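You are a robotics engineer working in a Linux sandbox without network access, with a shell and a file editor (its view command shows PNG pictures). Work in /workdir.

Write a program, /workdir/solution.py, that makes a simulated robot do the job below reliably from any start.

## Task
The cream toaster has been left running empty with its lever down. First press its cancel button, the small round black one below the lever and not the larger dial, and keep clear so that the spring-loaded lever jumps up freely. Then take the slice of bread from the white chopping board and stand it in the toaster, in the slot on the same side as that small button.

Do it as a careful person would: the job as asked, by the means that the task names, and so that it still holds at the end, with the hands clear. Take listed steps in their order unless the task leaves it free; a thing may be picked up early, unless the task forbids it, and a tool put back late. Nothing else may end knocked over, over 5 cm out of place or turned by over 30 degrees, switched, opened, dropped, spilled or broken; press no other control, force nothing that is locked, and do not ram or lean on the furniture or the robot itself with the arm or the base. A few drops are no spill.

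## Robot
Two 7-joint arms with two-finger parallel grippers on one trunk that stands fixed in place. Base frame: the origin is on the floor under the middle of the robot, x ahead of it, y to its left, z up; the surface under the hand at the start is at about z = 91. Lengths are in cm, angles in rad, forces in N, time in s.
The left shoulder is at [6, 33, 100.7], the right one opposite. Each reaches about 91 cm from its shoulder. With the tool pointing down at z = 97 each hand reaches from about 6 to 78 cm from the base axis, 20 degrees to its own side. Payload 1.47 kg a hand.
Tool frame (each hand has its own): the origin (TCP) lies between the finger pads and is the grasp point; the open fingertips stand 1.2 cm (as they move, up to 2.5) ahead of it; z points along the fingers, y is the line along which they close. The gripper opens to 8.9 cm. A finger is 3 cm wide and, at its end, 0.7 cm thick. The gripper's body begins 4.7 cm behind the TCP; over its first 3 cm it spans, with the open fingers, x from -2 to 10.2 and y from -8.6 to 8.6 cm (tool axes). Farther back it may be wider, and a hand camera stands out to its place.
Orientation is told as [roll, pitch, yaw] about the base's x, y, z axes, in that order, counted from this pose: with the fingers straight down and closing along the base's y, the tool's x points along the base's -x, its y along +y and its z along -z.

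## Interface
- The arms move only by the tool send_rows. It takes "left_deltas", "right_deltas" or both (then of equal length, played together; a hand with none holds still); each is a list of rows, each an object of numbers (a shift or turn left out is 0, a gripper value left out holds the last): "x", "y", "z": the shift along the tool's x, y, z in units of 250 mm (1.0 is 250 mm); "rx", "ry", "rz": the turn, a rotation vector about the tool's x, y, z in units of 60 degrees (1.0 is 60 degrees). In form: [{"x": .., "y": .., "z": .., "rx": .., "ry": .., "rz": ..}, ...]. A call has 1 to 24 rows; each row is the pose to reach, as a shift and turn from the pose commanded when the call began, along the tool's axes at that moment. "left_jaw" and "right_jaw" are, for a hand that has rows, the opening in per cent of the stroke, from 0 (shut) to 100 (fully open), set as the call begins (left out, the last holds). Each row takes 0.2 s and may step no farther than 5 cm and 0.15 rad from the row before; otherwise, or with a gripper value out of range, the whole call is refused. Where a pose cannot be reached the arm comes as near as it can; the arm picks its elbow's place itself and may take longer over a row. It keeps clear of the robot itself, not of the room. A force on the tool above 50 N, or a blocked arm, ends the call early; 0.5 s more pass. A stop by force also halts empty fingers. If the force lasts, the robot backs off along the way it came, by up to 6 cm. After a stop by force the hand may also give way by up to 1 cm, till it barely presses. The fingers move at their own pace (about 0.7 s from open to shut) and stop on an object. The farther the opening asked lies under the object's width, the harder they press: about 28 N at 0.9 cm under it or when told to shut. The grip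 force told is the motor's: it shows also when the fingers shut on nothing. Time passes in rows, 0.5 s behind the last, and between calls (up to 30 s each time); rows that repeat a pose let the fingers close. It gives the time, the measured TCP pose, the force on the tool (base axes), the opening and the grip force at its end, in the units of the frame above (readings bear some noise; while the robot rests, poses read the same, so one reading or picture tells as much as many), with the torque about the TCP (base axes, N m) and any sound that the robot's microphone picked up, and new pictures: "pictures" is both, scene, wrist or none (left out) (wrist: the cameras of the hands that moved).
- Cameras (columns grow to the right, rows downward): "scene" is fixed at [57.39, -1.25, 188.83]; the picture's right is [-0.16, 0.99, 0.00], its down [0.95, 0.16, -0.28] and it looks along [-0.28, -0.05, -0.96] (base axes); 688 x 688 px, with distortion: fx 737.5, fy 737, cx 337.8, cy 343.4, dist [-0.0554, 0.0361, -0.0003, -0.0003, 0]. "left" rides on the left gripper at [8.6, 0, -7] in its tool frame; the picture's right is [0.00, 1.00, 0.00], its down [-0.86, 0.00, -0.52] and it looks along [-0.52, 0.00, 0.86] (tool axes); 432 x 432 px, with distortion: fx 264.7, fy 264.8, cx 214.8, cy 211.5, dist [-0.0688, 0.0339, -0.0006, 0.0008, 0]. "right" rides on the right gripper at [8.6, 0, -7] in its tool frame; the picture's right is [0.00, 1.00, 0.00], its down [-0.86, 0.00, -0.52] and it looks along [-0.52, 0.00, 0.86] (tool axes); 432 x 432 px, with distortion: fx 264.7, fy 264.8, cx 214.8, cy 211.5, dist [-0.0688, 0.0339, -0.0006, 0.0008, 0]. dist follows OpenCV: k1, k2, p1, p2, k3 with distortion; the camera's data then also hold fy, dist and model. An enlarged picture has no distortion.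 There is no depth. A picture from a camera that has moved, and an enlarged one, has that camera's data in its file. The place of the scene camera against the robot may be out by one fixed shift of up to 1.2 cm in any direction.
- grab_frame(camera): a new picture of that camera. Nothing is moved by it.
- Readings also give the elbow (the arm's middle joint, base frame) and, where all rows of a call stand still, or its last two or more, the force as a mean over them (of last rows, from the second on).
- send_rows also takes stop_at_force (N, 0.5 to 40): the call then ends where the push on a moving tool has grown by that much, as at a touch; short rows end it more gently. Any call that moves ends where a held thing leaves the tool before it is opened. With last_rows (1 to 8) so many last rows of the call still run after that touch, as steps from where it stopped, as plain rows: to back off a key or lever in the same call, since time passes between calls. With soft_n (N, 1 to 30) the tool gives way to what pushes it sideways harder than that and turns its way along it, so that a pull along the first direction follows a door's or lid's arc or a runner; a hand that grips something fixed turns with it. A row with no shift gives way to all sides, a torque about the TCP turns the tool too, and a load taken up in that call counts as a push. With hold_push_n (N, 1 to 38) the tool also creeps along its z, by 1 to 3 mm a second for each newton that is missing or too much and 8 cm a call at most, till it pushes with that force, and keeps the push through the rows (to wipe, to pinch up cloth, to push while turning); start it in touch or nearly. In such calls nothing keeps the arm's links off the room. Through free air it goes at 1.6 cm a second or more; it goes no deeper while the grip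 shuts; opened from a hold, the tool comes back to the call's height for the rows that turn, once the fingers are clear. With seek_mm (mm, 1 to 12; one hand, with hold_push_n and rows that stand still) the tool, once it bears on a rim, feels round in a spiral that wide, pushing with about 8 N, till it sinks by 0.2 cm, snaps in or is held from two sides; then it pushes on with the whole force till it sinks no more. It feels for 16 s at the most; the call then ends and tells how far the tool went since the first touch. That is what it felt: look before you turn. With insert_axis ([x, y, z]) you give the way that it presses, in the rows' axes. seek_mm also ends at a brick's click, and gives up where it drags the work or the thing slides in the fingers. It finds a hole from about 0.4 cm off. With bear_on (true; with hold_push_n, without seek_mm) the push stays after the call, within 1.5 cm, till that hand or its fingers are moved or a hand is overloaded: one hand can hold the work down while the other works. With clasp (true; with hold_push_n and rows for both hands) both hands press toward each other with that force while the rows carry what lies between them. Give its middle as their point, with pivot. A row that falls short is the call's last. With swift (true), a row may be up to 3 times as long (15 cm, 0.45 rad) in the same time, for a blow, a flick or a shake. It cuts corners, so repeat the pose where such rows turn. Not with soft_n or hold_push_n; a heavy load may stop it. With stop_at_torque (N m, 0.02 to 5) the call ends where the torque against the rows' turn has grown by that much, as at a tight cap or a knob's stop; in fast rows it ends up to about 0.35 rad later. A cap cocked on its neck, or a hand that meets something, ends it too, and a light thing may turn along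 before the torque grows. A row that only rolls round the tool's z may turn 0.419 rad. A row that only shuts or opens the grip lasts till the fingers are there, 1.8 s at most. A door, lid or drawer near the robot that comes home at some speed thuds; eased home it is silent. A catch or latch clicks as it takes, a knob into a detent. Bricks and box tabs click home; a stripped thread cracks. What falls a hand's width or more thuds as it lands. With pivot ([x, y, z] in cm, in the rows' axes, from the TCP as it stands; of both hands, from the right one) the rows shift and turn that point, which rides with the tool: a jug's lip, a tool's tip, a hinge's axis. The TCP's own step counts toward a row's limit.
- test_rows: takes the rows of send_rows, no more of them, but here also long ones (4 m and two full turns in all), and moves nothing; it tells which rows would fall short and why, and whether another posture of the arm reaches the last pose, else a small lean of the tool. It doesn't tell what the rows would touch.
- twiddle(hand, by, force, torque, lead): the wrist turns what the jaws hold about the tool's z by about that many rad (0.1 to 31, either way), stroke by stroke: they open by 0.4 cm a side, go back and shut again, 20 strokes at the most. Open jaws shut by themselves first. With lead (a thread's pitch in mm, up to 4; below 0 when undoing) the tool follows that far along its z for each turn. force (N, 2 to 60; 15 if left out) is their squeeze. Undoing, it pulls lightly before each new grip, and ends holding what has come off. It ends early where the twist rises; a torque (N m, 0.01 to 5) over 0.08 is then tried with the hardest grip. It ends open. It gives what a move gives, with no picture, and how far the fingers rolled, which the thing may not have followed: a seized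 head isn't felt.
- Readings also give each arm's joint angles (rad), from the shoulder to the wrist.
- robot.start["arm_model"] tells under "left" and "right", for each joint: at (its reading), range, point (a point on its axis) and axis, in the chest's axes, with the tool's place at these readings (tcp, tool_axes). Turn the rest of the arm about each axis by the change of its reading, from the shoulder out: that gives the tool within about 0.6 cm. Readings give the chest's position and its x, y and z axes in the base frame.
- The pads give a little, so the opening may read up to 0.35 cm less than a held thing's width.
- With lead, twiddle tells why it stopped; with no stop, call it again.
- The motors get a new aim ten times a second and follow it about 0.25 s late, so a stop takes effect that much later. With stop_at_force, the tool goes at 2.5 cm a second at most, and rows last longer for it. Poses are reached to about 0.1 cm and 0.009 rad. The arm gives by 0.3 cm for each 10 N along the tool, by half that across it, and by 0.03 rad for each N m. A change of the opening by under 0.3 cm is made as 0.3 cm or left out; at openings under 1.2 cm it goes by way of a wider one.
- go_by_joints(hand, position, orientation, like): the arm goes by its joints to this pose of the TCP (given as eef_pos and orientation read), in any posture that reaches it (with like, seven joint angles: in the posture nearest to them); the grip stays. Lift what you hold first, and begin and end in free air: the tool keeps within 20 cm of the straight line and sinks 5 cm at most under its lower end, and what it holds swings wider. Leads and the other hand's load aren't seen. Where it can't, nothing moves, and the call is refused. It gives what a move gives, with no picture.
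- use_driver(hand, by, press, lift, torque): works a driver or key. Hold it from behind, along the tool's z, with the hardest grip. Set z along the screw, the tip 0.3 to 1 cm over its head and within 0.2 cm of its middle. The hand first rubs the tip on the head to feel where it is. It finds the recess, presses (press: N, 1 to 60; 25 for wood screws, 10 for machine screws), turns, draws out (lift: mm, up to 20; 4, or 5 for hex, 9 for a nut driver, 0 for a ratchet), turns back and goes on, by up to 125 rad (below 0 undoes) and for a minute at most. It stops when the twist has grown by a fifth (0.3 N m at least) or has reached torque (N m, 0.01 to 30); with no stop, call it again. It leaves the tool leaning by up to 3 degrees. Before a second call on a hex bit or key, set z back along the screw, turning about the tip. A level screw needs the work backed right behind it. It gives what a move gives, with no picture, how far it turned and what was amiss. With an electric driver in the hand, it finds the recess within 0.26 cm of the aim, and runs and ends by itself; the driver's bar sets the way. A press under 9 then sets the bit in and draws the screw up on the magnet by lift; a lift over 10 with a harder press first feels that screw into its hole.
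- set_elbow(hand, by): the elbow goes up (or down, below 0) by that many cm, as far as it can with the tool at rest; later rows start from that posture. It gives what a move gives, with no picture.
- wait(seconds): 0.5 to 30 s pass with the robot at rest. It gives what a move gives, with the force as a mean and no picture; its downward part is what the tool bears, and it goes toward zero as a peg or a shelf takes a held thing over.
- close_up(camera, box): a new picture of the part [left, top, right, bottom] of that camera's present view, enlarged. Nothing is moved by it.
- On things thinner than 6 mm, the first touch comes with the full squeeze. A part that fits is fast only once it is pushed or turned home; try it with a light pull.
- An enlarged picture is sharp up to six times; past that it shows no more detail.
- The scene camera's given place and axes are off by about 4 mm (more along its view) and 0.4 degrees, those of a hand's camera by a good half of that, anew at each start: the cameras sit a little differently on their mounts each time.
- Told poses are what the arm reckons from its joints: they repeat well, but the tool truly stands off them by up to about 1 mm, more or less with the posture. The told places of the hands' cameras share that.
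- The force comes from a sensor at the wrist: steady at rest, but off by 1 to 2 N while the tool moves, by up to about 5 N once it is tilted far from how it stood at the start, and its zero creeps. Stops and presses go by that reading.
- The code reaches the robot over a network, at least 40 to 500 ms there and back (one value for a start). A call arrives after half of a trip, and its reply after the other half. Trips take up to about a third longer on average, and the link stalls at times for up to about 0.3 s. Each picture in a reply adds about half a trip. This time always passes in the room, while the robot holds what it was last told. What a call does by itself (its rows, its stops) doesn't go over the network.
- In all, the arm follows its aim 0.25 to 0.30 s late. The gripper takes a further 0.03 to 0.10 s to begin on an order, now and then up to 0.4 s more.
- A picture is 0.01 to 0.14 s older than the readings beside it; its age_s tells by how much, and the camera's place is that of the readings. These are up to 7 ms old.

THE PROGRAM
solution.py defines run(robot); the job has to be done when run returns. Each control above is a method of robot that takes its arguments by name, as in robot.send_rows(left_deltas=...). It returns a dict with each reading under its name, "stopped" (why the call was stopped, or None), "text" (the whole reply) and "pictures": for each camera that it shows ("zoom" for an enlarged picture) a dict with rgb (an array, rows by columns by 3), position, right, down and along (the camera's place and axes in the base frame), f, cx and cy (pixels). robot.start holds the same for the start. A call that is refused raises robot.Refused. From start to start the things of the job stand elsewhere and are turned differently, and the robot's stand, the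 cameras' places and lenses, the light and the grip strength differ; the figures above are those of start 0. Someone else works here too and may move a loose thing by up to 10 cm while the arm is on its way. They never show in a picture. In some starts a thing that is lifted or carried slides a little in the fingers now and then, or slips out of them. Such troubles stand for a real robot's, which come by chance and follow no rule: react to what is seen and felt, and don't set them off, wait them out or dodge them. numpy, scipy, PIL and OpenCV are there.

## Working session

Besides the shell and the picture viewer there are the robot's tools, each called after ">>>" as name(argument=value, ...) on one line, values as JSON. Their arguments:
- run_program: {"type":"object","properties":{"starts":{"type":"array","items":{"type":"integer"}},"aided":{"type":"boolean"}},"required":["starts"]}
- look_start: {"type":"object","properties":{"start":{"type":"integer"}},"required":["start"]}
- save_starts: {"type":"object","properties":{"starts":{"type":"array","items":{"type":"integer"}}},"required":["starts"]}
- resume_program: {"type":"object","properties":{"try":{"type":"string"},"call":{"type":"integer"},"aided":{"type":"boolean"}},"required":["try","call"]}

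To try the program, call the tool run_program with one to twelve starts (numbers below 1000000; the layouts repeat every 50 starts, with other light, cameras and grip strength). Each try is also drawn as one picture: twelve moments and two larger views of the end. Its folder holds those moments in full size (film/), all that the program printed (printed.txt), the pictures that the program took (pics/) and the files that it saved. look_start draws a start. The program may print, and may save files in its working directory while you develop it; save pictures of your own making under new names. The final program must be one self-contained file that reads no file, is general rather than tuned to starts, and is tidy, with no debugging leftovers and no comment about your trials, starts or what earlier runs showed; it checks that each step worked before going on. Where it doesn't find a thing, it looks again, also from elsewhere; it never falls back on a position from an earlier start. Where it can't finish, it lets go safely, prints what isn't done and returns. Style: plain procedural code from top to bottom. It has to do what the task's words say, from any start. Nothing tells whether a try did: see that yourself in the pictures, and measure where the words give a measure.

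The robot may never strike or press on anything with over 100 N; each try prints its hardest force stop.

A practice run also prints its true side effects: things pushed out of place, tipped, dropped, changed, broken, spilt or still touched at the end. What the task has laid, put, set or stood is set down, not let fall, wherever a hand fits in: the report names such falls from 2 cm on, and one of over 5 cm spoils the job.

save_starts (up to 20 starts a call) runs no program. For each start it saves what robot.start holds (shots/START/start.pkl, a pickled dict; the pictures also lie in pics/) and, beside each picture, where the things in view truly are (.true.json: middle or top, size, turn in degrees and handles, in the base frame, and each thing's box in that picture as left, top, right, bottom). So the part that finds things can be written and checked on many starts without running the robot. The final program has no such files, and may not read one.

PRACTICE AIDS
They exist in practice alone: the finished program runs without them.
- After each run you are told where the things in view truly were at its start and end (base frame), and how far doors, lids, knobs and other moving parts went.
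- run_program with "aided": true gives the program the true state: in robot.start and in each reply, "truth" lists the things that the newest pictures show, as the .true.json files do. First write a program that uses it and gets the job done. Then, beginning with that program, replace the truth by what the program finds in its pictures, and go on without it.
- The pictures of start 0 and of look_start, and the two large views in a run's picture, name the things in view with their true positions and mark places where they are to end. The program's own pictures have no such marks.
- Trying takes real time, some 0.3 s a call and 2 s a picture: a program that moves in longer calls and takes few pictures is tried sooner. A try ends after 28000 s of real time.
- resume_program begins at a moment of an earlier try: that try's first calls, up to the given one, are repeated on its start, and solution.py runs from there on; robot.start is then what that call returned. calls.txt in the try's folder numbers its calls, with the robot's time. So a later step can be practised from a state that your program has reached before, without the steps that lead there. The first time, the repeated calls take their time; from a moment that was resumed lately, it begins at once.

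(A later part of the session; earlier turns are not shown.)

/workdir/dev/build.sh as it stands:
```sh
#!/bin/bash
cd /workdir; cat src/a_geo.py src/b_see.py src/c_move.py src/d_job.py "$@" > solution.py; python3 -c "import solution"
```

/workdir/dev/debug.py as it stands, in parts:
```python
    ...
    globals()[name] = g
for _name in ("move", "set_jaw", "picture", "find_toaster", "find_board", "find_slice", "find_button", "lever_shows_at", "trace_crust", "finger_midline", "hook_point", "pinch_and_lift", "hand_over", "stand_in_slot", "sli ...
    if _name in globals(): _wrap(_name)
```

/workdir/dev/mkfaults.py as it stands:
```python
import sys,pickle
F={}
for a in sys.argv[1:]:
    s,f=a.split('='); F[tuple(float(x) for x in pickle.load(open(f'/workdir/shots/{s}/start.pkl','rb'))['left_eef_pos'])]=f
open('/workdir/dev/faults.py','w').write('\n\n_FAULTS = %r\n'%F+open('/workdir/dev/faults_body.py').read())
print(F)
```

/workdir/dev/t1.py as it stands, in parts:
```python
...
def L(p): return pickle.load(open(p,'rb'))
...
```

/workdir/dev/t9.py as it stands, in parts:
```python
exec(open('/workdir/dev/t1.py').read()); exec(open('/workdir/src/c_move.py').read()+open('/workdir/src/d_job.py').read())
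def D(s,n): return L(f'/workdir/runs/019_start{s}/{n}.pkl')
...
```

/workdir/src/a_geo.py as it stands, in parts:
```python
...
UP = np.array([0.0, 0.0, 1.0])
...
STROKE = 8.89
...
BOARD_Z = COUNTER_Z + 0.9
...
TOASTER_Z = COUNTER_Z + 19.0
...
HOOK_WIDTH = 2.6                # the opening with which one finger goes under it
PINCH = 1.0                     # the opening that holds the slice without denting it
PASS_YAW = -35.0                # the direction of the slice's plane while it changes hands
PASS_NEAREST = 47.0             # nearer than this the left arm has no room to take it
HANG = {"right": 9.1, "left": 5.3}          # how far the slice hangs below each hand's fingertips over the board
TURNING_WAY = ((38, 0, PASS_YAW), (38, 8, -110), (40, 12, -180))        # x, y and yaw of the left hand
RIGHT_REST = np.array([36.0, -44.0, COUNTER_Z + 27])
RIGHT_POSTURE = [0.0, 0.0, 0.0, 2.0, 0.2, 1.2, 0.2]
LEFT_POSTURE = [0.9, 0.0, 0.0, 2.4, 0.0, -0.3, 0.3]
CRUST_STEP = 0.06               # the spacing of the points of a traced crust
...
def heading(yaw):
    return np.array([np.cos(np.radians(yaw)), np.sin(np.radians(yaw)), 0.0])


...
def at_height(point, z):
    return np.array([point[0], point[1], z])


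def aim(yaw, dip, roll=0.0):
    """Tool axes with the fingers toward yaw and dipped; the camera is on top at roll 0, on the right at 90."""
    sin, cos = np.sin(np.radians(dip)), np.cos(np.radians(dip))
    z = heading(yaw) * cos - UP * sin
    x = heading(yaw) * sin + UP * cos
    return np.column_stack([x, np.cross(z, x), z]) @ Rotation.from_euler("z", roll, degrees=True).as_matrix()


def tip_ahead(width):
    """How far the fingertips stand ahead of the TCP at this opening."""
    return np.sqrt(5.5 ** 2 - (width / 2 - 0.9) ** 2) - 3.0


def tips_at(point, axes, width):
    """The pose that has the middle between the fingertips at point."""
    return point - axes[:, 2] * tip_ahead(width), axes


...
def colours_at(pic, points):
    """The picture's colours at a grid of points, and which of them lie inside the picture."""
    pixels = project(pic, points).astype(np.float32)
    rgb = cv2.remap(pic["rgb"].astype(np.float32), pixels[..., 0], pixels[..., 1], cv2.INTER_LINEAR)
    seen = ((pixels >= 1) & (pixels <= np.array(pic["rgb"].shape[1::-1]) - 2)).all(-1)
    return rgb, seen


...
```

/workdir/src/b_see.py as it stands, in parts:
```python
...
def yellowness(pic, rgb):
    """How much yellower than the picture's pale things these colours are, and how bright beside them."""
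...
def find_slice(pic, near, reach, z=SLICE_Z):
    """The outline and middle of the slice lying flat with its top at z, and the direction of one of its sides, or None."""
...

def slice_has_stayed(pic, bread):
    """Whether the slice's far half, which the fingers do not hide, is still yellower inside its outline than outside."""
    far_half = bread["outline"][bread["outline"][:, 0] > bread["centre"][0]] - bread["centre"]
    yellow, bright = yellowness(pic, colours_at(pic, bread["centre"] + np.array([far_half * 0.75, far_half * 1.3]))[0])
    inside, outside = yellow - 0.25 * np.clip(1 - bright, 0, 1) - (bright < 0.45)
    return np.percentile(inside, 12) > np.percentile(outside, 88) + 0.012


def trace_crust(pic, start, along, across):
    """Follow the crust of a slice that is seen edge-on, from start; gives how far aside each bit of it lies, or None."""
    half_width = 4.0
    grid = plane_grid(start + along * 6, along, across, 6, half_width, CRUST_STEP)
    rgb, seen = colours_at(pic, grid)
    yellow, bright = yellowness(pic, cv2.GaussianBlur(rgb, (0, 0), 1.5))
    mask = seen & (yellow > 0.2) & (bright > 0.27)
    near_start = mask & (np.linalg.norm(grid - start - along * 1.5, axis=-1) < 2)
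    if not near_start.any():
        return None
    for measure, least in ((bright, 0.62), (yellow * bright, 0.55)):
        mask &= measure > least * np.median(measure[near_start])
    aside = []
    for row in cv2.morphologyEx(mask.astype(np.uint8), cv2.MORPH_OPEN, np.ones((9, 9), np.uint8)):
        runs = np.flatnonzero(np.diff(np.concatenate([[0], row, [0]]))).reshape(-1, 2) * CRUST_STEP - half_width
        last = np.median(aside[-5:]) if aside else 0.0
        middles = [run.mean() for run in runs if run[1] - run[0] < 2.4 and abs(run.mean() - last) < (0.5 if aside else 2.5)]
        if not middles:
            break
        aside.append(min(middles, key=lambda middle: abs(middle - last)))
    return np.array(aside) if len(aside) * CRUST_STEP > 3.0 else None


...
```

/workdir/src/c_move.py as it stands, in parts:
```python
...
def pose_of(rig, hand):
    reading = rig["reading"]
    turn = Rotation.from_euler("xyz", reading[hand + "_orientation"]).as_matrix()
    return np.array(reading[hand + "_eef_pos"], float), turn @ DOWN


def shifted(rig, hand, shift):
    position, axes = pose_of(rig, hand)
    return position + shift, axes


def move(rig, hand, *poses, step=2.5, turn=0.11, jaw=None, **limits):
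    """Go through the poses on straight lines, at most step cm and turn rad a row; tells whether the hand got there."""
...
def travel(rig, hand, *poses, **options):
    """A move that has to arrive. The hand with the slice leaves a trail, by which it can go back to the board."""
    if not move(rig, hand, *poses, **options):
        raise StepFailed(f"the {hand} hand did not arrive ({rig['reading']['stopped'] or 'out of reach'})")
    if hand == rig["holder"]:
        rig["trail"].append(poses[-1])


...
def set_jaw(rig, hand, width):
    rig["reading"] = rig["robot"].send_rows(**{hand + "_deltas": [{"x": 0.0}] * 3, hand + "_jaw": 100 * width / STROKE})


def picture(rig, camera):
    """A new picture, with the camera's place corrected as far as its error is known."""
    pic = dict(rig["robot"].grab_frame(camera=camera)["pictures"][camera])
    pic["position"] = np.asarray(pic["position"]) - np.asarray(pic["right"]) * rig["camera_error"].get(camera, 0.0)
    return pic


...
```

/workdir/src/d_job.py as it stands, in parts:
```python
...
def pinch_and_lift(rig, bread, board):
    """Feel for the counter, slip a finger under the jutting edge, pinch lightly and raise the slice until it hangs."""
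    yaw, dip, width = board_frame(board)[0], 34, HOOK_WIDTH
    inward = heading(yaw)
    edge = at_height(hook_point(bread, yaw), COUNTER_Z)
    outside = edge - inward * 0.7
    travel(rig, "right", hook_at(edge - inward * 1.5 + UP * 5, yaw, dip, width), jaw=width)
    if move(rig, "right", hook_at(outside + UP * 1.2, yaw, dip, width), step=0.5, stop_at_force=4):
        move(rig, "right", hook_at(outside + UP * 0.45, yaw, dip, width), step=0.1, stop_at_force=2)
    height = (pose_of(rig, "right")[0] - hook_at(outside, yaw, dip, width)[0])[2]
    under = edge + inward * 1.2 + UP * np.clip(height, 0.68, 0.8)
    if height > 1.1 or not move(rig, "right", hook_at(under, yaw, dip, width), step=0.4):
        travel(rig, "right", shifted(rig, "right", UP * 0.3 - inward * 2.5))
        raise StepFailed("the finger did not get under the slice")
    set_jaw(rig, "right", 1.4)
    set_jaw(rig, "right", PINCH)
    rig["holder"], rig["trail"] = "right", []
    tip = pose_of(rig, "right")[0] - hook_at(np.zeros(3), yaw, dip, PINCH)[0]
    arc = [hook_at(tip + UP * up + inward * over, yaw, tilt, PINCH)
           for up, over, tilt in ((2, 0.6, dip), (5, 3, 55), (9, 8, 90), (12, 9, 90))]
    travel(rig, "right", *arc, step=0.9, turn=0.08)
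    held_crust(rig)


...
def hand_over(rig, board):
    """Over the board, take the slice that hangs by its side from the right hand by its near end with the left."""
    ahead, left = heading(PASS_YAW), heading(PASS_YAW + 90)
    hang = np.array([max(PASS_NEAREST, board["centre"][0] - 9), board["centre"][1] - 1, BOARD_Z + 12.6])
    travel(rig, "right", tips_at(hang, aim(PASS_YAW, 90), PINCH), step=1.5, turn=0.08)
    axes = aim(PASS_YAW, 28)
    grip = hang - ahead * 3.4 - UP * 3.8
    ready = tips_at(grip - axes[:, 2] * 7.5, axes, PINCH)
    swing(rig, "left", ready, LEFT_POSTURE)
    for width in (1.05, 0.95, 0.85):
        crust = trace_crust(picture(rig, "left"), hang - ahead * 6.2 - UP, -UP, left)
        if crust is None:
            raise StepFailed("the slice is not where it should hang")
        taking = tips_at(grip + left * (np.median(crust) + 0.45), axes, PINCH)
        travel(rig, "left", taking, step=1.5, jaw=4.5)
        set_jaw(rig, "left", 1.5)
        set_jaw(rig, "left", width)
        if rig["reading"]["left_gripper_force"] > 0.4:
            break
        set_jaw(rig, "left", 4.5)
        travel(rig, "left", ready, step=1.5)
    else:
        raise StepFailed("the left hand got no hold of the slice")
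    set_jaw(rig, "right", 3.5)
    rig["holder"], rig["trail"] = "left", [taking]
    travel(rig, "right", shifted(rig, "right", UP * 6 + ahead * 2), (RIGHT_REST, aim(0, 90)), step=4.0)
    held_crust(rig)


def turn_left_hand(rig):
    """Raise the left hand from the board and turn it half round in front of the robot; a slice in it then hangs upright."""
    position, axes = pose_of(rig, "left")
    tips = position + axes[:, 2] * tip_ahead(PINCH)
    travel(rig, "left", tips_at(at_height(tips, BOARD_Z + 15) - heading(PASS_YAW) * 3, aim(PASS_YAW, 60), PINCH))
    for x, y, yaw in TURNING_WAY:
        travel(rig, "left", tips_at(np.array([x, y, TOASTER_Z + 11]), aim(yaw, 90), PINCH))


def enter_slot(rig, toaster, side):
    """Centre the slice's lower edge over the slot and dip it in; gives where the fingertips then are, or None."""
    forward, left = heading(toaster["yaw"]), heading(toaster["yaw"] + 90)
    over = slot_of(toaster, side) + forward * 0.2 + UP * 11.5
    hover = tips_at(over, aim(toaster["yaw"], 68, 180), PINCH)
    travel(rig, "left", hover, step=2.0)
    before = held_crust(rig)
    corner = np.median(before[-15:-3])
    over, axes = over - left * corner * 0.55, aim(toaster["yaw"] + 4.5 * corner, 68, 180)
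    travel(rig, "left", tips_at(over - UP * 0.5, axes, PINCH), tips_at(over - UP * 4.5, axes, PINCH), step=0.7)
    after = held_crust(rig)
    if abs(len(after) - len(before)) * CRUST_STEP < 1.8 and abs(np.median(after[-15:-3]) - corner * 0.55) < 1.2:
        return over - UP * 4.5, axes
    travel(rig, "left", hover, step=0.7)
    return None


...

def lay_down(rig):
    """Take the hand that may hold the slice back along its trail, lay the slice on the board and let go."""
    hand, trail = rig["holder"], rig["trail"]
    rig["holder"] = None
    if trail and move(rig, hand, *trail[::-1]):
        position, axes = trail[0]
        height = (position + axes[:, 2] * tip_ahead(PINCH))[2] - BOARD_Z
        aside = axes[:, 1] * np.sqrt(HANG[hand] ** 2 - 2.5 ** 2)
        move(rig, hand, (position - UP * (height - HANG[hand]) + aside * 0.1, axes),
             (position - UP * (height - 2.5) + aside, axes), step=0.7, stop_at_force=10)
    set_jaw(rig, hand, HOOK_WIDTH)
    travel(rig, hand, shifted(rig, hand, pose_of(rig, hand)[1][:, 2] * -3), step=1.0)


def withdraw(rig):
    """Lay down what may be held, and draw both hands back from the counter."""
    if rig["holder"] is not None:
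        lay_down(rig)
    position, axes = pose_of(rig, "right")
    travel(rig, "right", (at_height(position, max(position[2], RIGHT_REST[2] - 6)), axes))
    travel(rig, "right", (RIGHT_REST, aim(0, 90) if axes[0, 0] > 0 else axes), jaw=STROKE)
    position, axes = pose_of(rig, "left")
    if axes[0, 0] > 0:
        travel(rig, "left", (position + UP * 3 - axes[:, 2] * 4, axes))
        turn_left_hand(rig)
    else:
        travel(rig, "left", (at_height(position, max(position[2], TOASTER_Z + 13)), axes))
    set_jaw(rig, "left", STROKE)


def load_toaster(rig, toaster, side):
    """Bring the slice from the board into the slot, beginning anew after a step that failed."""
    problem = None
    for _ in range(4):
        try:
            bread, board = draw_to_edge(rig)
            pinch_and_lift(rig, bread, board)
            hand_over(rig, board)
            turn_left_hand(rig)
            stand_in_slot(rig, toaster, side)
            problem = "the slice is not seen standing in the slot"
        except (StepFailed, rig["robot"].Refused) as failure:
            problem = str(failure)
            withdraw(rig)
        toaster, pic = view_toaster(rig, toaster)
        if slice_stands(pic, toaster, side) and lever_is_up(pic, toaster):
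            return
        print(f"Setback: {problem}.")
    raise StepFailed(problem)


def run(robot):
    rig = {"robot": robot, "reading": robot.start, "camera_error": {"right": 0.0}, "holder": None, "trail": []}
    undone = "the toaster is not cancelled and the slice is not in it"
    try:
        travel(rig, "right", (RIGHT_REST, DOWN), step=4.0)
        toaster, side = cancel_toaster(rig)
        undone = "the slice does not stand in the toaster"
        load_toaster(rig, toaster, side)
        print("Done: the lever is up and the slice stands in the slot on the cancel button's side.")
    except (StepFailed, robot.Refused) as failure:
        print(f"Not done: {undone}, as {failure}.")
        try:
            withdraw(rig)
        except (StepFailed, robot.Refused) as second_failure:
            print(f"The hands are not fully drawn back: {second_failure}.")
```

```bash
cd /workdir; python3 - <<'E'
p='src/a_geo.py'; s=open(p).read()
a=s.index('HANG = {'); b=s.index('RIGHT_REST')
s=s[:a]+'''TURNING_WAY = (                 # x, y, height over the toaster, yaw and dip of the left hand's fingertips
    (38, -4, 3, PASS_YAW, 55), (35, 6, 11, -50, 90), (35, 11, 11, -115, 90), (38, 15, 11, -180, 90))
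LAYING = {                      # each hand's height over the board as the slice touches it and as it lets go, and its opening
    "right": (9.1, 2.5, HOOK_WIDTH), "left": (5.3, 5.0, STROKE)}
'''+s[b:]
s=s.replace('LEFT_POSTURE = [0.9, 0.0, 0.0, 2.4, 0.0, -0.3, 0.3]','LEFT_POSTURE = [-0.6, -0.55, 1.4, 2.35, -0.2, -0.2, 0.8]       # with the elbow back, which leaves the wrist the most reach')
open(p,'w').write(s)
p='src/b_see.py'; s=open(p).read()
a=s.index('def slice_has_stayed'); b=s.index('def trace_crust')
s=s[:a]+'''def slice_has_stayed(pic, bread):
    """Whether the half of the slice that the fingers do not hide is still yellower inside its outline than outside."""
    offsets = bread["outline"] - bread["centre"]
    half = offsets[offsets @ (pic["position"] - bread["centre"]) > 0]
    yellow, bright = yellowness(pic, colours_at(pic, bread["centre"] + np.array([half * 0.75, half * 1.3]))[0])
    inside, outside = yellow - 0.25 * np.clip(1 - bright, 0, 1) - (bright < 0.45)
    return np.percentile(inside, 12) > np.percentile(outside, 88) + 0.012


'''+s[b:]
open(p,'w').write(s)
p='src/d_job.py'; s=open(p).read()
a=s.index('    travel(rig, "left", tips_at(at_height(tips, BOARD_Z + 15)'); b=s.index('def enter_slot')
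s=s[:a]+'''    travel(rig, "left", tips_at(at_height(tips, BOARD_Z + 15) - heading(PASS_YAW) * 4, aim(PASS_YAW, 32), PINCH))
    for x, y, above, yaw, dip in TURNING_WAY:
        travel(rig, "left", tips_at(np.array([x, y, TOASTER_Z + above]), aim(yaw, dip), PINCH))


'''+s[b:]
a=s.index('def lay_down'); b=s.index('def load_toaster')
s=s[:a]+'''def lay_down(rig):
    """Take the hand that may hold the slice back along its trail, lean the slice over on the board and let go."""
    hand, trail = rig["holder"], rig["trail"]
    touching, last, opening = LAYING[hand]
    rig["holder"] = None
    if trail and move(rig, hand, *trail[::-1]):
        position, axes = trail[0]
        on_board = position - UP * ((position + axes[:, 2] * tip_ahead(PINCH))[2] - BOARD_Z)
        aside = axes[:, 1] * np.sqrt(touching ** 2 - last ** 2)
        move(rig, hand, (on_board + UP * touching + aside * 0.1, axes), (on_board + UP * last + aside, axes),
             step=0.7, stop_at_force=10)
    set_jaw(rig, hand, HOOK_WIDTH)
    travel(rig, hand, shifted(rig, hand, pose_of(rig, hand)[1][:, 2] * -5), step=1.5, jaw=opening)


def withdraw(rig):
    """Lay down what may be held, and draw both hands back from the counter."""
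    if rig["holder"] is not None:
        lay_down(rig)
    position, axes = pose_of(rig, "right")
    travel(rig, "right", (at_height(position, max(position[2], RIGHT_REST[2] - 6)), axes))
    travel(rig, "right", (RIGHT_REST, aim(0, 90) if axes[0, 0] > 0 else axes), jaw=STROKE)
    position, axes = pose_of(rig, "left")
    if axes[0, 0] > 0:
        turn_left_hand(rig)
    else:
        travel(rig, "left", (at_height(position, max(position[2], TOASTER_Z + 13)), axes))
    set_jaw(rig, "left", STROKE)


'''+s[b:]
open(p,'w').write(s)
E
python3 - <<'E'
exec(open('/workdir/dev/t1.py').read())
# the turned-hand cases that were refused
for s in (39,32):
    Ls=open(f'/workdir/runs/026_start{s}/log.txt').read().split('\n')
    i=[i for i,l in enumerate(Ls) if l.startswith('slice_has_stayed -> False')][0]
    ns=[l.split()[3] for l in Ls[:i] if l.startswith('picture')]
    view,hover=L(f'/workdir/runs/026_start{s}/p{ns[-2]}_right.pkl')['pic'],L(f'/workdir/runs/026_start{s}/p{ns[-1]}_right.pkl')['pic']
    b=find_slice(view,view['position']-[10,0,0],20); print(s,b['centre'],slice_has_stayed(hover,b))
E
python3 dev/mkfaults.py 19=fail_passed 15=fail_turned 31=drop_hang 32=fail_passed 36=fail_dipped 39=turn-40 11=fail_lift 30=none; dev/build.sh dev/debug.py dev/faults.py; rm -f log.txt
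```

```text
39 [ 42.06557212 -17.44353368  93.2       ] True
32 [ 40.68990591 -31.69836294  93.2       ] True
{(35.02, 17.6, 123.34): 'fail_passed', (35.44, 16.68, 120.61): 'fail_turned', (36.7, 13.43, 120.71): 'drop_hang', (35.93, 15.58, 119.7): 'fail_passed', (35.51, 16.48, 125.08): 'fail_dipped', (32.64, 21.67, 122.89): 'turn-40', (34.49, 18.49, 120.55): 'fail_lift', (34.63, 18.25, 117.32): 'none'}
```

>>> run_program(starts=[19,15,31,32,36,39,11,30], aided=true)

```text
start 19: the program ran to its end; ended at 169 s after 104 calls; force stops 0; side effects: none; picture: runs/028_start19/film.png
truly, at the start (base frame, cm): toaster cancel button middle [49.5, 13.0, 94.8], slid to -0.0 (shut 0.0, open 0.2); slice of bread middle [52.6, -17.4, 92.6]; toaster browning dial middle [49.2, 7.0, 94.8], turned to 100.0 degrees (shut 0.0, open 250.0); toaster middle [63.2, 10.0, 100.5], turned -90.0 degrees; toaster lever middle [60.1, 10.0, 96.1], slid to 7.52 (shut 0.0, open 7.6); chopping board middle [62.5, -17.4, 91.4], turned 87.0 degrees
truly, at the end (base frame, cm): toaster cancel button middle [49.5, 13.0, 94.8], slid to -0.0 (shut 0.0, open 0.2); slice of bread middle [34.0, 1.3, 91.7]; left toaster slot top [63.2, 12.8, 103.0], turned 0.0 degrees; toaster lever middle [60.1, 10.0, 103.6], slid to -0.0 (shut 0.0, open 7.6); toaster browning dial middle [49.1, 7.0, 94.8], turned to 100.0 degrees (shut 0.0, open 250.0); toaster middle [63.2, 10.0, 100.5], turned -90.0 degrees
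truly, parts that move: toaster cancel button slides from 0 (shut) to 2 (open) mm: -0 at the start, -0 to 1.4 on the way, -0 at the end; toaster browning dial turns from 0 (shut) to 250 (open) degrees: 100 at the start, 100 to 100 on the way, 100 at the end; toaster lever slides from 0 (shut) to 76 (open) mm: 75.2 at the start, -0 to 75.2 on the way, -0 at the end
fault: fail_passed
FAULT after hand_over
Setback: injected.
Setback: it found no way there; nothing moved.
Setback: it found no way there; nothing moved.
Setback: it found no way there; nothing moved.
Not done: the slice does not stand in the toaster, as it found no way there; nothing moved.

start 15: the program ran to its end; ended at 228 s after 118 calls; force stops 0; side effects: none; picture: runs/028_start15/film.png
truly, at the start (base frame, cm): toaster cancel button middle [49.5, 13.0, 94.8], slid to -0.0 (shut 0.0, open 0.2); slice of bread middle [52.6, -20.2, 92.6]; left toaster slot top [63.2, 12.8, 95.5], turned 0.0 degrees; toaster browning dial middle [49.2, 7.0, 94.8], turned to 100.0 degrees (shut 0.0, open 250.0); toaster lever middle [60.1, 10.0, 96.1], slid to 7.52 (shut 0.0, open 7.6); toaster middle [63.2, 10.0, 100.5], turned -90.0 degrees; chopping board middle [62.5, -20.2, 91.4], turned 87.0 degrees
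truly, at the end (base frame, cm): toaster cancel button middle [49.5, 13.0, 94.8], slid to -0.0 (shut 0.0, open 0.2); slice of bread middle [62.3, 13.5, 107.9]; left toaster slot top [63.2, 12.8, 103.0], turned 0.0 degrees; toaster lever middle [60.1, 10.0, 103.6], slid to -0.0 (shut 0.0, open 7.6); toaster browning dial middle [49.2, 7.0, 94.8], turned to 100.0 degrees (shut 0.0, open 250.0); toaster middle [63.2, 10.0, 100.5], turned -90.0 degrees; chopping board middle [62.5, -20.2, 91.4], turned 87.0 degrees
truly, parts that move: toaster cancel button slides from 0 (shut) to 2 (open) mm: -0 at the start, -0 to 1.1 on the way, -0 at the end; toaster browning dial turns from 0 (shut) to 250 (open) degrees: 100 at the start, 100 to 100 on the way, 100 at the end; toaster lever slides from 0 (shut) to 76 (open) mm: 75.2 at the start, -0 to 75.2 on the way, -0 at the end
fault: fail_turned
FAULT after turn_left_hand
Setback: injected.
Done: the lever is up and the slice stands in the slot on the cancel button's side.

start 31: the program ran to its end; ended at 174 s after 101 calls; force stops 0; side effects: none; picture: runs/028_start31/film.png
truly, at the start (base frame, cm): toaster cancel button middle [44.5, 13.0, 94.8], slid to -0.0 (shut 0.0, open 0.2); slice of bread middle [53.3, -23.5, 92.6]; left toaster slot top [58.2, 12.8, 95.5], turned 0.0 degrees; toaster browning dial middle [44.2, 7.0, 94.8], turned to 100.0 degrees (shut 0.0, open 250.0); toaster middle [58.2, 10.0, 100.5], turned -90.0 degrees; toaster lever middle [55.1, 10.0, 96.1], slid to 7.52 (shut 0.0, open 7.6); chopping board middle [63.2, -23.5, 91.4], turned 87.0 degrees
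truly, at the end (base frame, cm): toaster cancel button middle [44.5, 13.0, 94.8], slid to -0.0 (shut 0.0, open 0.2); slice of bread middle [56.7, 12.0, 108.5]; left toaster slot top [58.2, 12.8, 103.0], turned 0.0 degrees; toaster lever middle [55.1, 10.0, 103.6], slid to -0.0 (shut 0.0, open 7.6); toaster browning dial middle [44.2, 7.0, 94.8], turned to 100.0 degrees (shut 0.0, open 250.0); toaster middle [58.2, 10.0, 100.5], turned -90.0 degrees; chopping board middle [63.2, -23.5, 91.4], turned 87.0 degrees
truly, parts that move: toaster cancel button slides from 0 (shut) to 2 (open) mm: -0 at the start, -0 to 0.9 on the way, -0 at the end; toaster browning dial turns from 0 (shut) to 250 (open) degrees: 100 at the start, 100 to 100 on the way, 100 at the end; toaster lever slides from 0 (shut) to 76 (open) mm: 75.2 at the start, -0 to 75.2 on the way, -0 at the end
fault: drop_hang
Setback: the slice is not where it should hang.
Done: the lever is up and the slice stands in the slot on the cancel button's side.

start 32: the program ran to its end; ended at 166 s after 101 calls; force stops 0; side effects: none; picture: runs/028_start32/film.png
truly, at the start (base frame, cm): toaster cancel button middle [44.5, 13.0, 94.8], slid to -0.0 (shut 0.0, open 0.2); slice of bread middle [47.6, -29.5, 92.6]; left toaster slot top [58.2, 12.8, 95.5], turned 0.0 degrees; toaster browning dial middle [44.2, 7.0, 94.8], turned to 100.0 degrees (shut 0.0, open 250.0); toaster middle [58.2, 10.0, 100.5], turned -90.0 degrees; toaster lever middle [55.1, 10.0, 96.1], slid to 7.52 (shut 0.0, open 7.6); chopping board middle [57.5, -29.5, 91.4], turned 87.0 degrees
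truly, at the end (base frame, cm): toaster cancel button middle [44.5, 13.0, 94.8], slid to -0.0 (shut 0.0, open 0.2); slice of bread middle [34.6, -28.5, 91.8]; left toaster slot top [58.2, 12.8, 103.0], turned 0.0 degrees; toaster lever middle [55.1, 10.0, 103.6], slid to -0.0 (shut 0.0, open 7.6); toaster browning dial middle [44.2, 7.0, 94.8], turned to 100.0 degrees (shut 0.0, open 250.0); toaster middle [58.2, 10.0, 100.5], turned -90.0 degrees; chopping board middle [57.5, -29.5, 91.4], turned 87.0 degrees
truly, parts that move: toaster cancel button slides from 0 (shut) to 2 (open) mm: -0 at the start, -0 to 1.2 on the way, -0 at the end; toaster browning dial turns from 0 (shut) to 250 (open) degrees: 100 at the start, 100 to 100 on the way, 100 at the end; toaster lever slides from 0 (shut) to 76 (open) mm: 75.2 at the start, -0 to 75.2 on the way, -0 at the end
fault: fail_passed
FAULT after hand_over
Setback: injected.
Setback: the slice does not lie on the board.
Setback: the slice does not lie on the board.
Setback: the slice does not lie on the board.
Not done: the slice does not stand in the toaster, as the slice does not lie on the board.

start 36: the program ran to its end; ended at 221 s after 125 calls; force stops 0; side effects: none; picture: runs/028_start36/film.png
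truly, at the start (base frame, cm): toaster cancel button middle [49.5, 18.0, 94.8], slid to -0.0 (shut 0.0, open 0.2); slice of bread middle [52.6, -23.5, 92.6]; left toaster slot top [63.2, 17.8, 95.5], turned 0.0 degrees; toaster browning dial middle [49.2, 12.0, 94.8], turned to 100.0 degrees (shut 0.0, open 250.0); toaster middle [63.2, 15.0, 100.5], turned -90.0 degrees; toaster lever middle [60.1, 15.0, 96.1], slid to 7.52 (shut 0.0, open 7.6)
truly, at the end (base frame, cm): toaster cancel button middle [49.5, 18.0, 94.8], slid to -0.0 (shut 0.0, open 0.2); slice of bread middle [61.6, 18.3, 107.9]; toaster lever middle [60.1, 15.0, 103.6], slid to -0.0 (shut 0.0, open 7.6); toaster browning dial middle [49.2, 12.0, 94.8], turned to 100.0 degrees (shut 0.0, open 250.0); toaster middle [63.2, 15.0, 100.5], turned -90.0 degrees; chopping board middle [62.5, -23.5, 91.4], turned 87.0 degrees
truly, parts that move: toaster cancel button slides from 0 (shut) to 2 (open) mm: -0 at the start, -0 to 1.5 on the way, -0 at the end; toaster browning dial turns from 0 (shut) to 250 (open) degrees: 100 at the start, 100 to 100 on the way, 100 at the end; toaster lever slides from 0 (shut) to 76 (open) mm: 75.2 at the start, -0 to 75.2 on the way, -0 at the end
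fault: fail_dipped
FAULT after enter_slot
Setback: injected.
Done: the lever is up and the slice stands in the slot on the cancel button's side.

start 39: the program ran to its end; ended at 150 s after 76 calls; force stops 0; side effects: none; picture: runs/028_start39/film.png
truly, at the start (base frame, cm): toaster cancel button middle [44.5, 18.0, 94.8], slid to -0.0 (shut 0.0, open 0.2); slice of bread middle [37.3, -18.5, 92.6]; left toaster slot top [58.2, 17.8, 95.5], turned 0.0 degrees; toaster browning dial middle [44.2, 12.0, 94.8], turned to 100.0 degrees (shut 0.0, open 250.0); chopping board middle [47.2, -18.5, 91.4], turned 87.0 degrees; toaster middle [58.2, 15.0, 100.5], turned -90.0 degrees; toaster lever middle [55.1, 15.0, 96.1], slid to 7.52 (shut 0.0, open 7.6)
truly, at the end (base frame, cm): toaster cancel button middle [44.5, 18.0, 94.8], slid to -0.0 (shut 0.0, open 0.2); slice of bread middle [57.2, 17.7, 108.5]; toaster lever middle [55.1, 15.0, 103.6], slid to -0.0 (shut 0.0, open 7.6); toaster browning dial middle [44.2, 12.0, 94.8], turned to 100.0 degrees (shut 0.0, open 250.0); toaster middle [58.2, 15.0, 100.5], turned -90.0 degrees; chopping board middle [47.2, -18.5, 91.4], turned 87.0 degrees
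truly, parts that move: toaster cancel button slides from 0 (shut) to 2 (open) mm: -0 at the start, -0 to 1.7 on the way, -0 at the end; toaster browning dial turns from 0 (shut) to 250 (open) degrees: 100 at the start, 100 to 100 on the way, 100 at the end; toaster lever slides from 0 (shut) to 76 (open) mm: 75.2 at the start, -0 to 75.2 on the way, -0 at the end
fault: turn-40
FAULT after view_slice
Done: the lever is up and the slice stands in the slot on the cancel button's side.

start 11: the program ran to its end; ended at 159 s after 91 calls; force stops 0; side effects: none; picture: runs/028_start11/film.png
truly, at the start (base frame, cm): toaster cancel button middle [49.5, 18.0, 94.8], slid to -0.0 (shut 0.0, open 0.2); slice of bread middle [52.6, -14.2, 92.6]; toaster browning dial middle [49.2, 12.0, 94.8], turned to 100.0 degrees (shut 0.0, open 250.0); toaster lever middle [60.1, 15.0, 96.1], slid to 7.52 (shut 0.0, open 7.6); chopping board middle [62.5, -14.2, 91.4], turned 87.0 degrees; toaster middle [63.2, 15.0, 100.5], turned -90.0 degrees
truly, at the end (base frame, cm): toaster cancel button middle [49.5, 18.0, 94.8], slid to -0.0 (shut 0.0, open 0.2); slice of bread middle [62.4, 17.0, 108.5]; left toaster slot top [63.2, 17.8, 103.0], turned 0.0 degrees; toaster lever middle [60.1, 15.0, 103.6], slid to -0.0 (shut 0.0, open 7.6); toaster browning dial middle [49.2, 12.0, 94.8], turned to 100.0 degrees (shut 0.0, open 250.0); toaster middle [63.2, 15.0, 100.5], turned -90.0 degrees
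truly, parts that move: toaster cancel button slides from 0 (shut) to 2 (open) mm: -0 at the start, -0 to 1.5 on the way, -0 at the end; toaster browning dial turns from 0 (shut) to 250 (open) degrees: 100 at the start, 100 to 100 on the way, 100 at the end; toaster lever slides from 0 (shut) to 76 (open) mm: 75.2 at the start, -0 to 75.2 on the way, -0 at the end
fault: fail_lift
FAULT after pinch_and_lift
Setback: injected.
Done: the lever is up and the slice stands in the slot on the cancel button's side.

start 30: the program ran to its end; ended at 107 s after 61 calls; force stops 0; side effects: none; picture: runs/028_start30/film.png
truly, at the start (base frame, cm): toaster cancel button middle [44.5, 13.0, 94.8], slid to -0.0 (shut 0.0, open 0.2); slice of bread middle [51.4, -23.5, 92.6]; left toaster slot top [58.2, 12.8, 95.5], turned 0.0 degrees; toaster browning dial middle [44.2, 7.0, 94.8], turned to 100.0 degrees (shut 0.0, open 250.0); toaster lever middle [55.1, 10.0, 96.1], slid to 7.52 (shut 0.0, open 7.6); toaster middle [58.2, 10.0, 100.5], turned -90.0 degrees; chopping board middle [61.3, -23.5, 91.4], turned 87.0 degrees
truly, at the end (base frame, cm): toaster cancel button middle [44.5, 13.0, 94.8], slid to -0.0 (shut 0.0, open 0.2); slice of bread middle [57.3, 11.9, 108.5]; left toaster slot top [58.2, 12.8, 103.0], turned 0.0 degrees; toaster lever middle [55.1, 10.0, 103.6], slid to -0.0 (shut 0.0, open 7.6); toaster browning dial middle [44.2, 7.0, 94.8], turned to 100.0 degrees (shut 0.0, open 250.0); toaster middle [58.2, 10.0, 100.5], turned -90.0 degrees; chopping board middle [61.3, -23.5, 91.4], turned 87.0 degrees
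truly, parts that move: toaster cancel button slides from 0 (shut) to 2 (open) mm: -0 at the start, -0 to 0.8 on the way, -0 at the end; toaster browning dial turns from 0 (shut) to 250 (open) degrees: 100 at the start, 100 to 100 on the way, 100 at the end; toaster lever slides from 0 (shut) to 76 (open) mm: 75.2 at the start, -0 to 75.2 on the way, -0 at the end
fault: none
Done: the lever is up and the slice stands in the slot on the cancel button's side.
```

```bash
cd /workdir; F='s/F\[[^]]*\]//; s/err \[[^]]*\]//; s/  */ /g'; for s in 19 32 15 36; do echo ==$s; grep -B4 -A7 -m1 '^lay_down' runs/028_start$s/log.txt | grep -v right | sed "$F" | cut -c1-130; done
```

```text
==19
move -> True t84 left [ 49.38 -14.88 101.93] w1.08 g1.3 bread [53.2, -17.7, 99.8]
move -> True t87 left [ 48.3 -16.4 98.05] w1.08 g1.9 bread [52.3, -18.9, 96.5]
set_jaw -> None t89 left [ 48.3 -16.39 98.05] w2.6 g0.1 bread [51.6, -19.6, 96.1]
move -> True t90 left [ 44.66 -13.8 100.34] w8.84 g0.0 bread [43.8, -18.8, 96.0]
lay_down -> None
move -> True t95 left [ 41.48 -11.57 108.17] w8.84 g0.0 bread [40.4, -16.0, 98.7]
move -> True t97 left [ 36.81 -3.2 115.07] w8.84 g0.2 bread [33.8, -7.1, 104.3]
move -> True t100 left [ 35.08 6. 123.45] w8.84 g0.0 bread [34.0, 1.3, 91.7]
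move -> True t103 left [ 35.03 10.94 123.56] w8.84 g0.0 bread [34.0, 1.3, 91.7]
move -> True t106 left [ 37.95 15.01 123.48] w8.84 g0.1 bread [34.0, 1.3, 91.7]
==32
move -> True t82 left [ 44. -27.19 101.91] w0.97 g1.8 bread [48.0, -30.1, 99.9]
move -> True t85 left [ 42.97 -28.55 98.06] w0.97 g2.0 bread [47.2, -31.3, 96.5]
set_jaw -> None t86 left [ 42.97 -28.55 98.05] w2.56 g0.6 bread [46.4, -32.0, 95.9]
move -> True t88 left [ 39.35 -26.05 100.36] w8.88 g0.0 bread [39.4, -31.0, 96.9]
lay_down -> None
move -> True t92 left [ 36.13 -23.77 108.23] w8.88 g0.1 bread [34.7, -28.5, 91.8]
move -> True t95 left [ 36.82 -3.23 115.07] w8.88 g0.1 bread [34.6, -28.5, 91.8]
move -> True t98 left [ 35. 6.07 123.47] w8.88 g0.0 bread [34.6, -28.5, 91.8]
move -> True t101 left [ 35.08 10.98 123.48] w8.88 g0.0 bread [34.6, -28.5, 91.8]
move -> True t104 left [ 37.98 14.99 123.53] w8.88 g0.0 bread [34.6, -28.5, 91.8]
==15
move -> True t104 left [ 49.19 -17.86 101.92] w1.08 g2.0 bread [53.0, -20.7, 99.9]
move -> True t107 left [ 48.14 -19.13 98.14] w1.08 g1.1 bread [52.1, -21.8, 96.5]
set_jaw -> None t109 left [ 48.14 -19.13 98.14] w2.59 g0.1 bread [51.4, -22.5, 96.0]
move -> True t110 left [ 44.54 -16.62 100.4 ] w8.87 g0.1 bread [49.4, -22.6, 92.6]
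lay_down -> None
move -> True t115 left [ 41.32 -14.37 108.24] w8.87 g0.0 bread [49.4, -22.6, 92.6]
move -> True t117 left [ 36.98 -3.13 115.09] w8.87 g0.0 bread [49.4, -22.6, 92.6]
move -> True t120 left [ 34.93 5.97 123.45] w8.87 g0.0 bread [49.4, -22.6, 92.6]
move -> True t123 left [ 34.95 10.96 123.53] w8.87 g0.1 bread [49.4, -22.6, 92.6]
move -> True t126 left [ 38.06 15. 123.42] w8.87 g0.2 bread [49.4, -22.6, 92.6]
==36
move -> True t108 left [ 49.44 -21.12 101.91] w0.93 g2.2 bread [53.4, -24.2, 99.9]
move -> True t111 left [ 48.25 -22.46 98.06] w0.93 g1.2 bread [52.3, -25.3, 96.5]
set_jaw -> None t112 left [ 48.26 -22.45 98.06] w2.64 g0.7 bread [51.5, -26.0, 95.9]
move -> True t114 left [ 44.62 -19.9 100.42] w8.87 g0.1 bread [44.8, -25.7, 92.4]
lay_down -> None
move -> True t118 left [ 41.49 -17.66 108.18] w8.87 g0.0 bread [44.8, -25.7, 92.4]
move -> True t120 left [ 36.7 -3.18 115.06] w8.87 g0.0 bread [44.8, -25.7, 92.4]
move -> True t122 left [ 35.1 5.99 123.47] w8.87 g0.2 bread [44.8, -25.7, 92.4]
move -> True t126 left [ 34.95 11.01 123.56] w8.87 g0.1 bread [44.8, -25.7, 92.4]
move -> True t128 left [ 38.05 14.95 123.5 ] w8.87 g0.0 bread [44.8, -25.7, 92.4]
```

```bash
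cd /workdir; python3 - <<'E'
p='src/a_geo.py'; s=open(p).read()
a=s.index('LAYING = {'); b=s.index('RIGHT_REST')
s=s[:a]+s[b:]
s=s.replace('''PASS_YAW = -35.0 ''','''HOLDING_FORCE = 0.4             # the left grip's force, in N, is above this while it has the slice
HANG = 9.1                      # how far the slice hangs below the right hand's fingertips
PASS_YAW = -35.0 ''')
open(p,'w').write(s)
p='src/c_move.py'; s=open(p).read()
s=s.replace('rig["trail"].append(poses[-1])','rig["trails"][hand].append(poses[-1])')
s=s.replace('''def picture(rig, camera):''','''def pinch(rig, hand, width=PINCH):
    """Shut on the slice in two stages, so that the fingers do not strike it."""
    set_jaw(rig, hand, 1.45)
    set_jaw(rig, hand, width)


def picture(rig, camera):''')
open(p,'w').write(s)
p='src/d_job.py'; s=open(p).read()
s=s.replace('''    set_jaw(rig, "right", 1.4)
    set_jaw(rig, "right", PINCH)
    rig["holder"], rig["trail"] = "right", []
''','''    pinch(rig, "right")
    rig["holder"], rig["trails"]["right"] = "right", []
''')
s=s.replace('''        set_jaw(rig, "left", 1.5)
        set_jaw(rig, "left", width)
        if rig["reading"]["left_gripper_force"] > 0.4:''','''        pinch(rig, "left", width)
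        if rig["reading"]["left_gripper_force"] > HOLDING_FORCE:''')
s=s.replace('rig["holder"], rig["trail"] = "left", [taking]','rig["holder"], rig["trails"]["left"] = "left", [taking]')
s=s.replace('BOARD_Z + 12.6])','BOARD_Z + HANG + 3.5])')
s=s.replace('"trail": []','"trails": {}')
a=s.index('def lay_down'); b=s.index('def load_toaster')
s=s[:a]+'''def hand_back(rig):
    """Take the left hand back along its trail and pass the slice to the right hand again."""
    travel(rig, "left", *rig["trails"]["left"][::-1])
    position, axes = rig["trails"]["right"][-1]
    travel(rig, "right", (position + UP * 6, axes), step=4.0, jaw=4.5)
    travel(rig, "right", (position - UP * 0.7, axes), step=1.0)
    pinch(rig, "right")
    set_jaw(rig, "left", 4.5)
    travel(rig, "left", shifted(rig, "left", pose_of(rig, "left")[1][:, 2] * -7.5), step=1.5)


def lay_down(rig):
    """Take the right hand back along its trail, lean the slice that it may hold over on the board, and let go."""
    trail = rig["trails"]["right"]
    if trail and move(rig, "right", *trail[::-1]):
        position, axes = trail[0]
        tips = position + axes[:, 2] * tip_ahead(PINCH)
        move(rig, "right", tips_at(at_height(tips + axes[:, 1] * 0.1 * HANG, BOARD_Z + HANG), axes, PINCH),
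             tips_at(at_height(tips + axes[:, 1] * 0.96 * HANG, BOARD_Z + 2.5), axes, PINCH), step=0.7, stop_at_force=10)
    set_jaw(rig, "right", HOOK_WIDTH)
    travel(rig, "right", shifted(rig, "right", pose_of(rig, "right")[1][:, 2] * -4), step=1.0)


def withdraw(rig):
    """Put back what may be held, and draw both hands away from the counter."""
    holder, rig["holder"] = rig["holder"], None
    if holder == "left" and rig["reading"]["left_gripper_force"] > HOLDING_FORCE:
        hand_back(rig)
        holder = "right"
    if holder == "right":
        lay_down(rig)
    position, axes = pose_of(rig, "right")
    travel(rig, "right", (at_height(position, max(position[2], RIGHT_REST[2] - 6)), axes))
    travel(rig, "right", (RIGHT_REST, aim(0, 90) if axes[0, 0] > 0 else axes), jaw=STROKE)
    position, axes = pose_of(rig, "left")
    if axes[0, 0] > 0:
        turn_left_hand(rig)
    else:
        set_jaw(rig, "left", STROKE)
        travel(rig, "left", (at_height(position, max(position[2], TOASTER_Z + 13)), axes))


'''+s[b:]
open(p,'w').write(s)
E
grep -n "jaw\b\|STROKE" src/d_job.py | cut -c1-140
```

```text
37:    travel(rig, "left", tips_at(edge - forward * 4, axes, 0), step=2.0, jaw=0)
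54:        travel(rig, "left", between, step=4.0, jaw=STROKE)
81:            travel(rig, "right", (RIGHT_REST, pose_of(rig, "right")[1]), step=4.0, jaw=STROKE)
88:            travel(rig, "right", slice_view(spot, board), jaw=STROKE)
110:    travel(rig, "right", (first[0] + UP * 3, first[1]), jaw=width)
145:    travel(rig, "right", hook_at(edge - inward * 1.5 + UP * 5, yaw, dip, width), jaw=width)
178:        travel(rig, "left", taking, step=1.5, jaw=4.5)
182:        set_jaw(rig, "left", 4.5)
186:    set_jaw(rig, "right", 3.5)
230:    set_jaw(rig, "left", 3.0)
231:    set_jaw(rig, "left", STROKE)
242:    travel(rig, "right", (position + UP * 6, axes), step=4.0, jaw=4.5)
245:    set_jaw(rig, "left", 4.5)
257:    set_jaw(rig, "right", HOOK_WIDTH)
271:    travel(rig, "right", (RIGHT_REST, aim(0, 90) if axes[0, 0] > 0 else axes), jaw=STROKE)
276:        set_jaw(rig, "left", STROKE)
```

```bash
cd /workdir; python3 - <<'E'
p='src/d_job.py'; s=open(p).read()
s=s.replace('''    position, axes = pose_of(rig, "left")
    if axes[0, 0] > 0:
        turn_left_hand(rig)
    else:
        set_jaw(rig, "left", STROKE)
''','''    set_jaw(rig, "left", STROKE)
    position, axes = pose_of(rig, "left")
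    if axes[0, 0] > 0:
        turn_left_hand(rig)
    else:
''')
open(p,'w').write(s)
E
sed -i 's/"slice_has_stayed"/"slice_has_stayed", "hand_back"/' dev/debug.py
python3 dev/mkfaults.py 19=fail_passed 38=fail_turned 32=fail_passed 36=fail_dipped 1=fail_dipped; dev/build.sh dev/debug.py dev/faults.py; rm -f log.txt
```

```text
{(35.02, 17.6, 123.34): 'fail_passed', (28.85, 26.44, 125.55): 'fail_turned', (35.93, 15.58, 119.7): 'fail_passed', (35.51, 16.48, 125.08): 'fail_dipped', (33.37, 20.43, 119.84): 'fail_dipped'}
```

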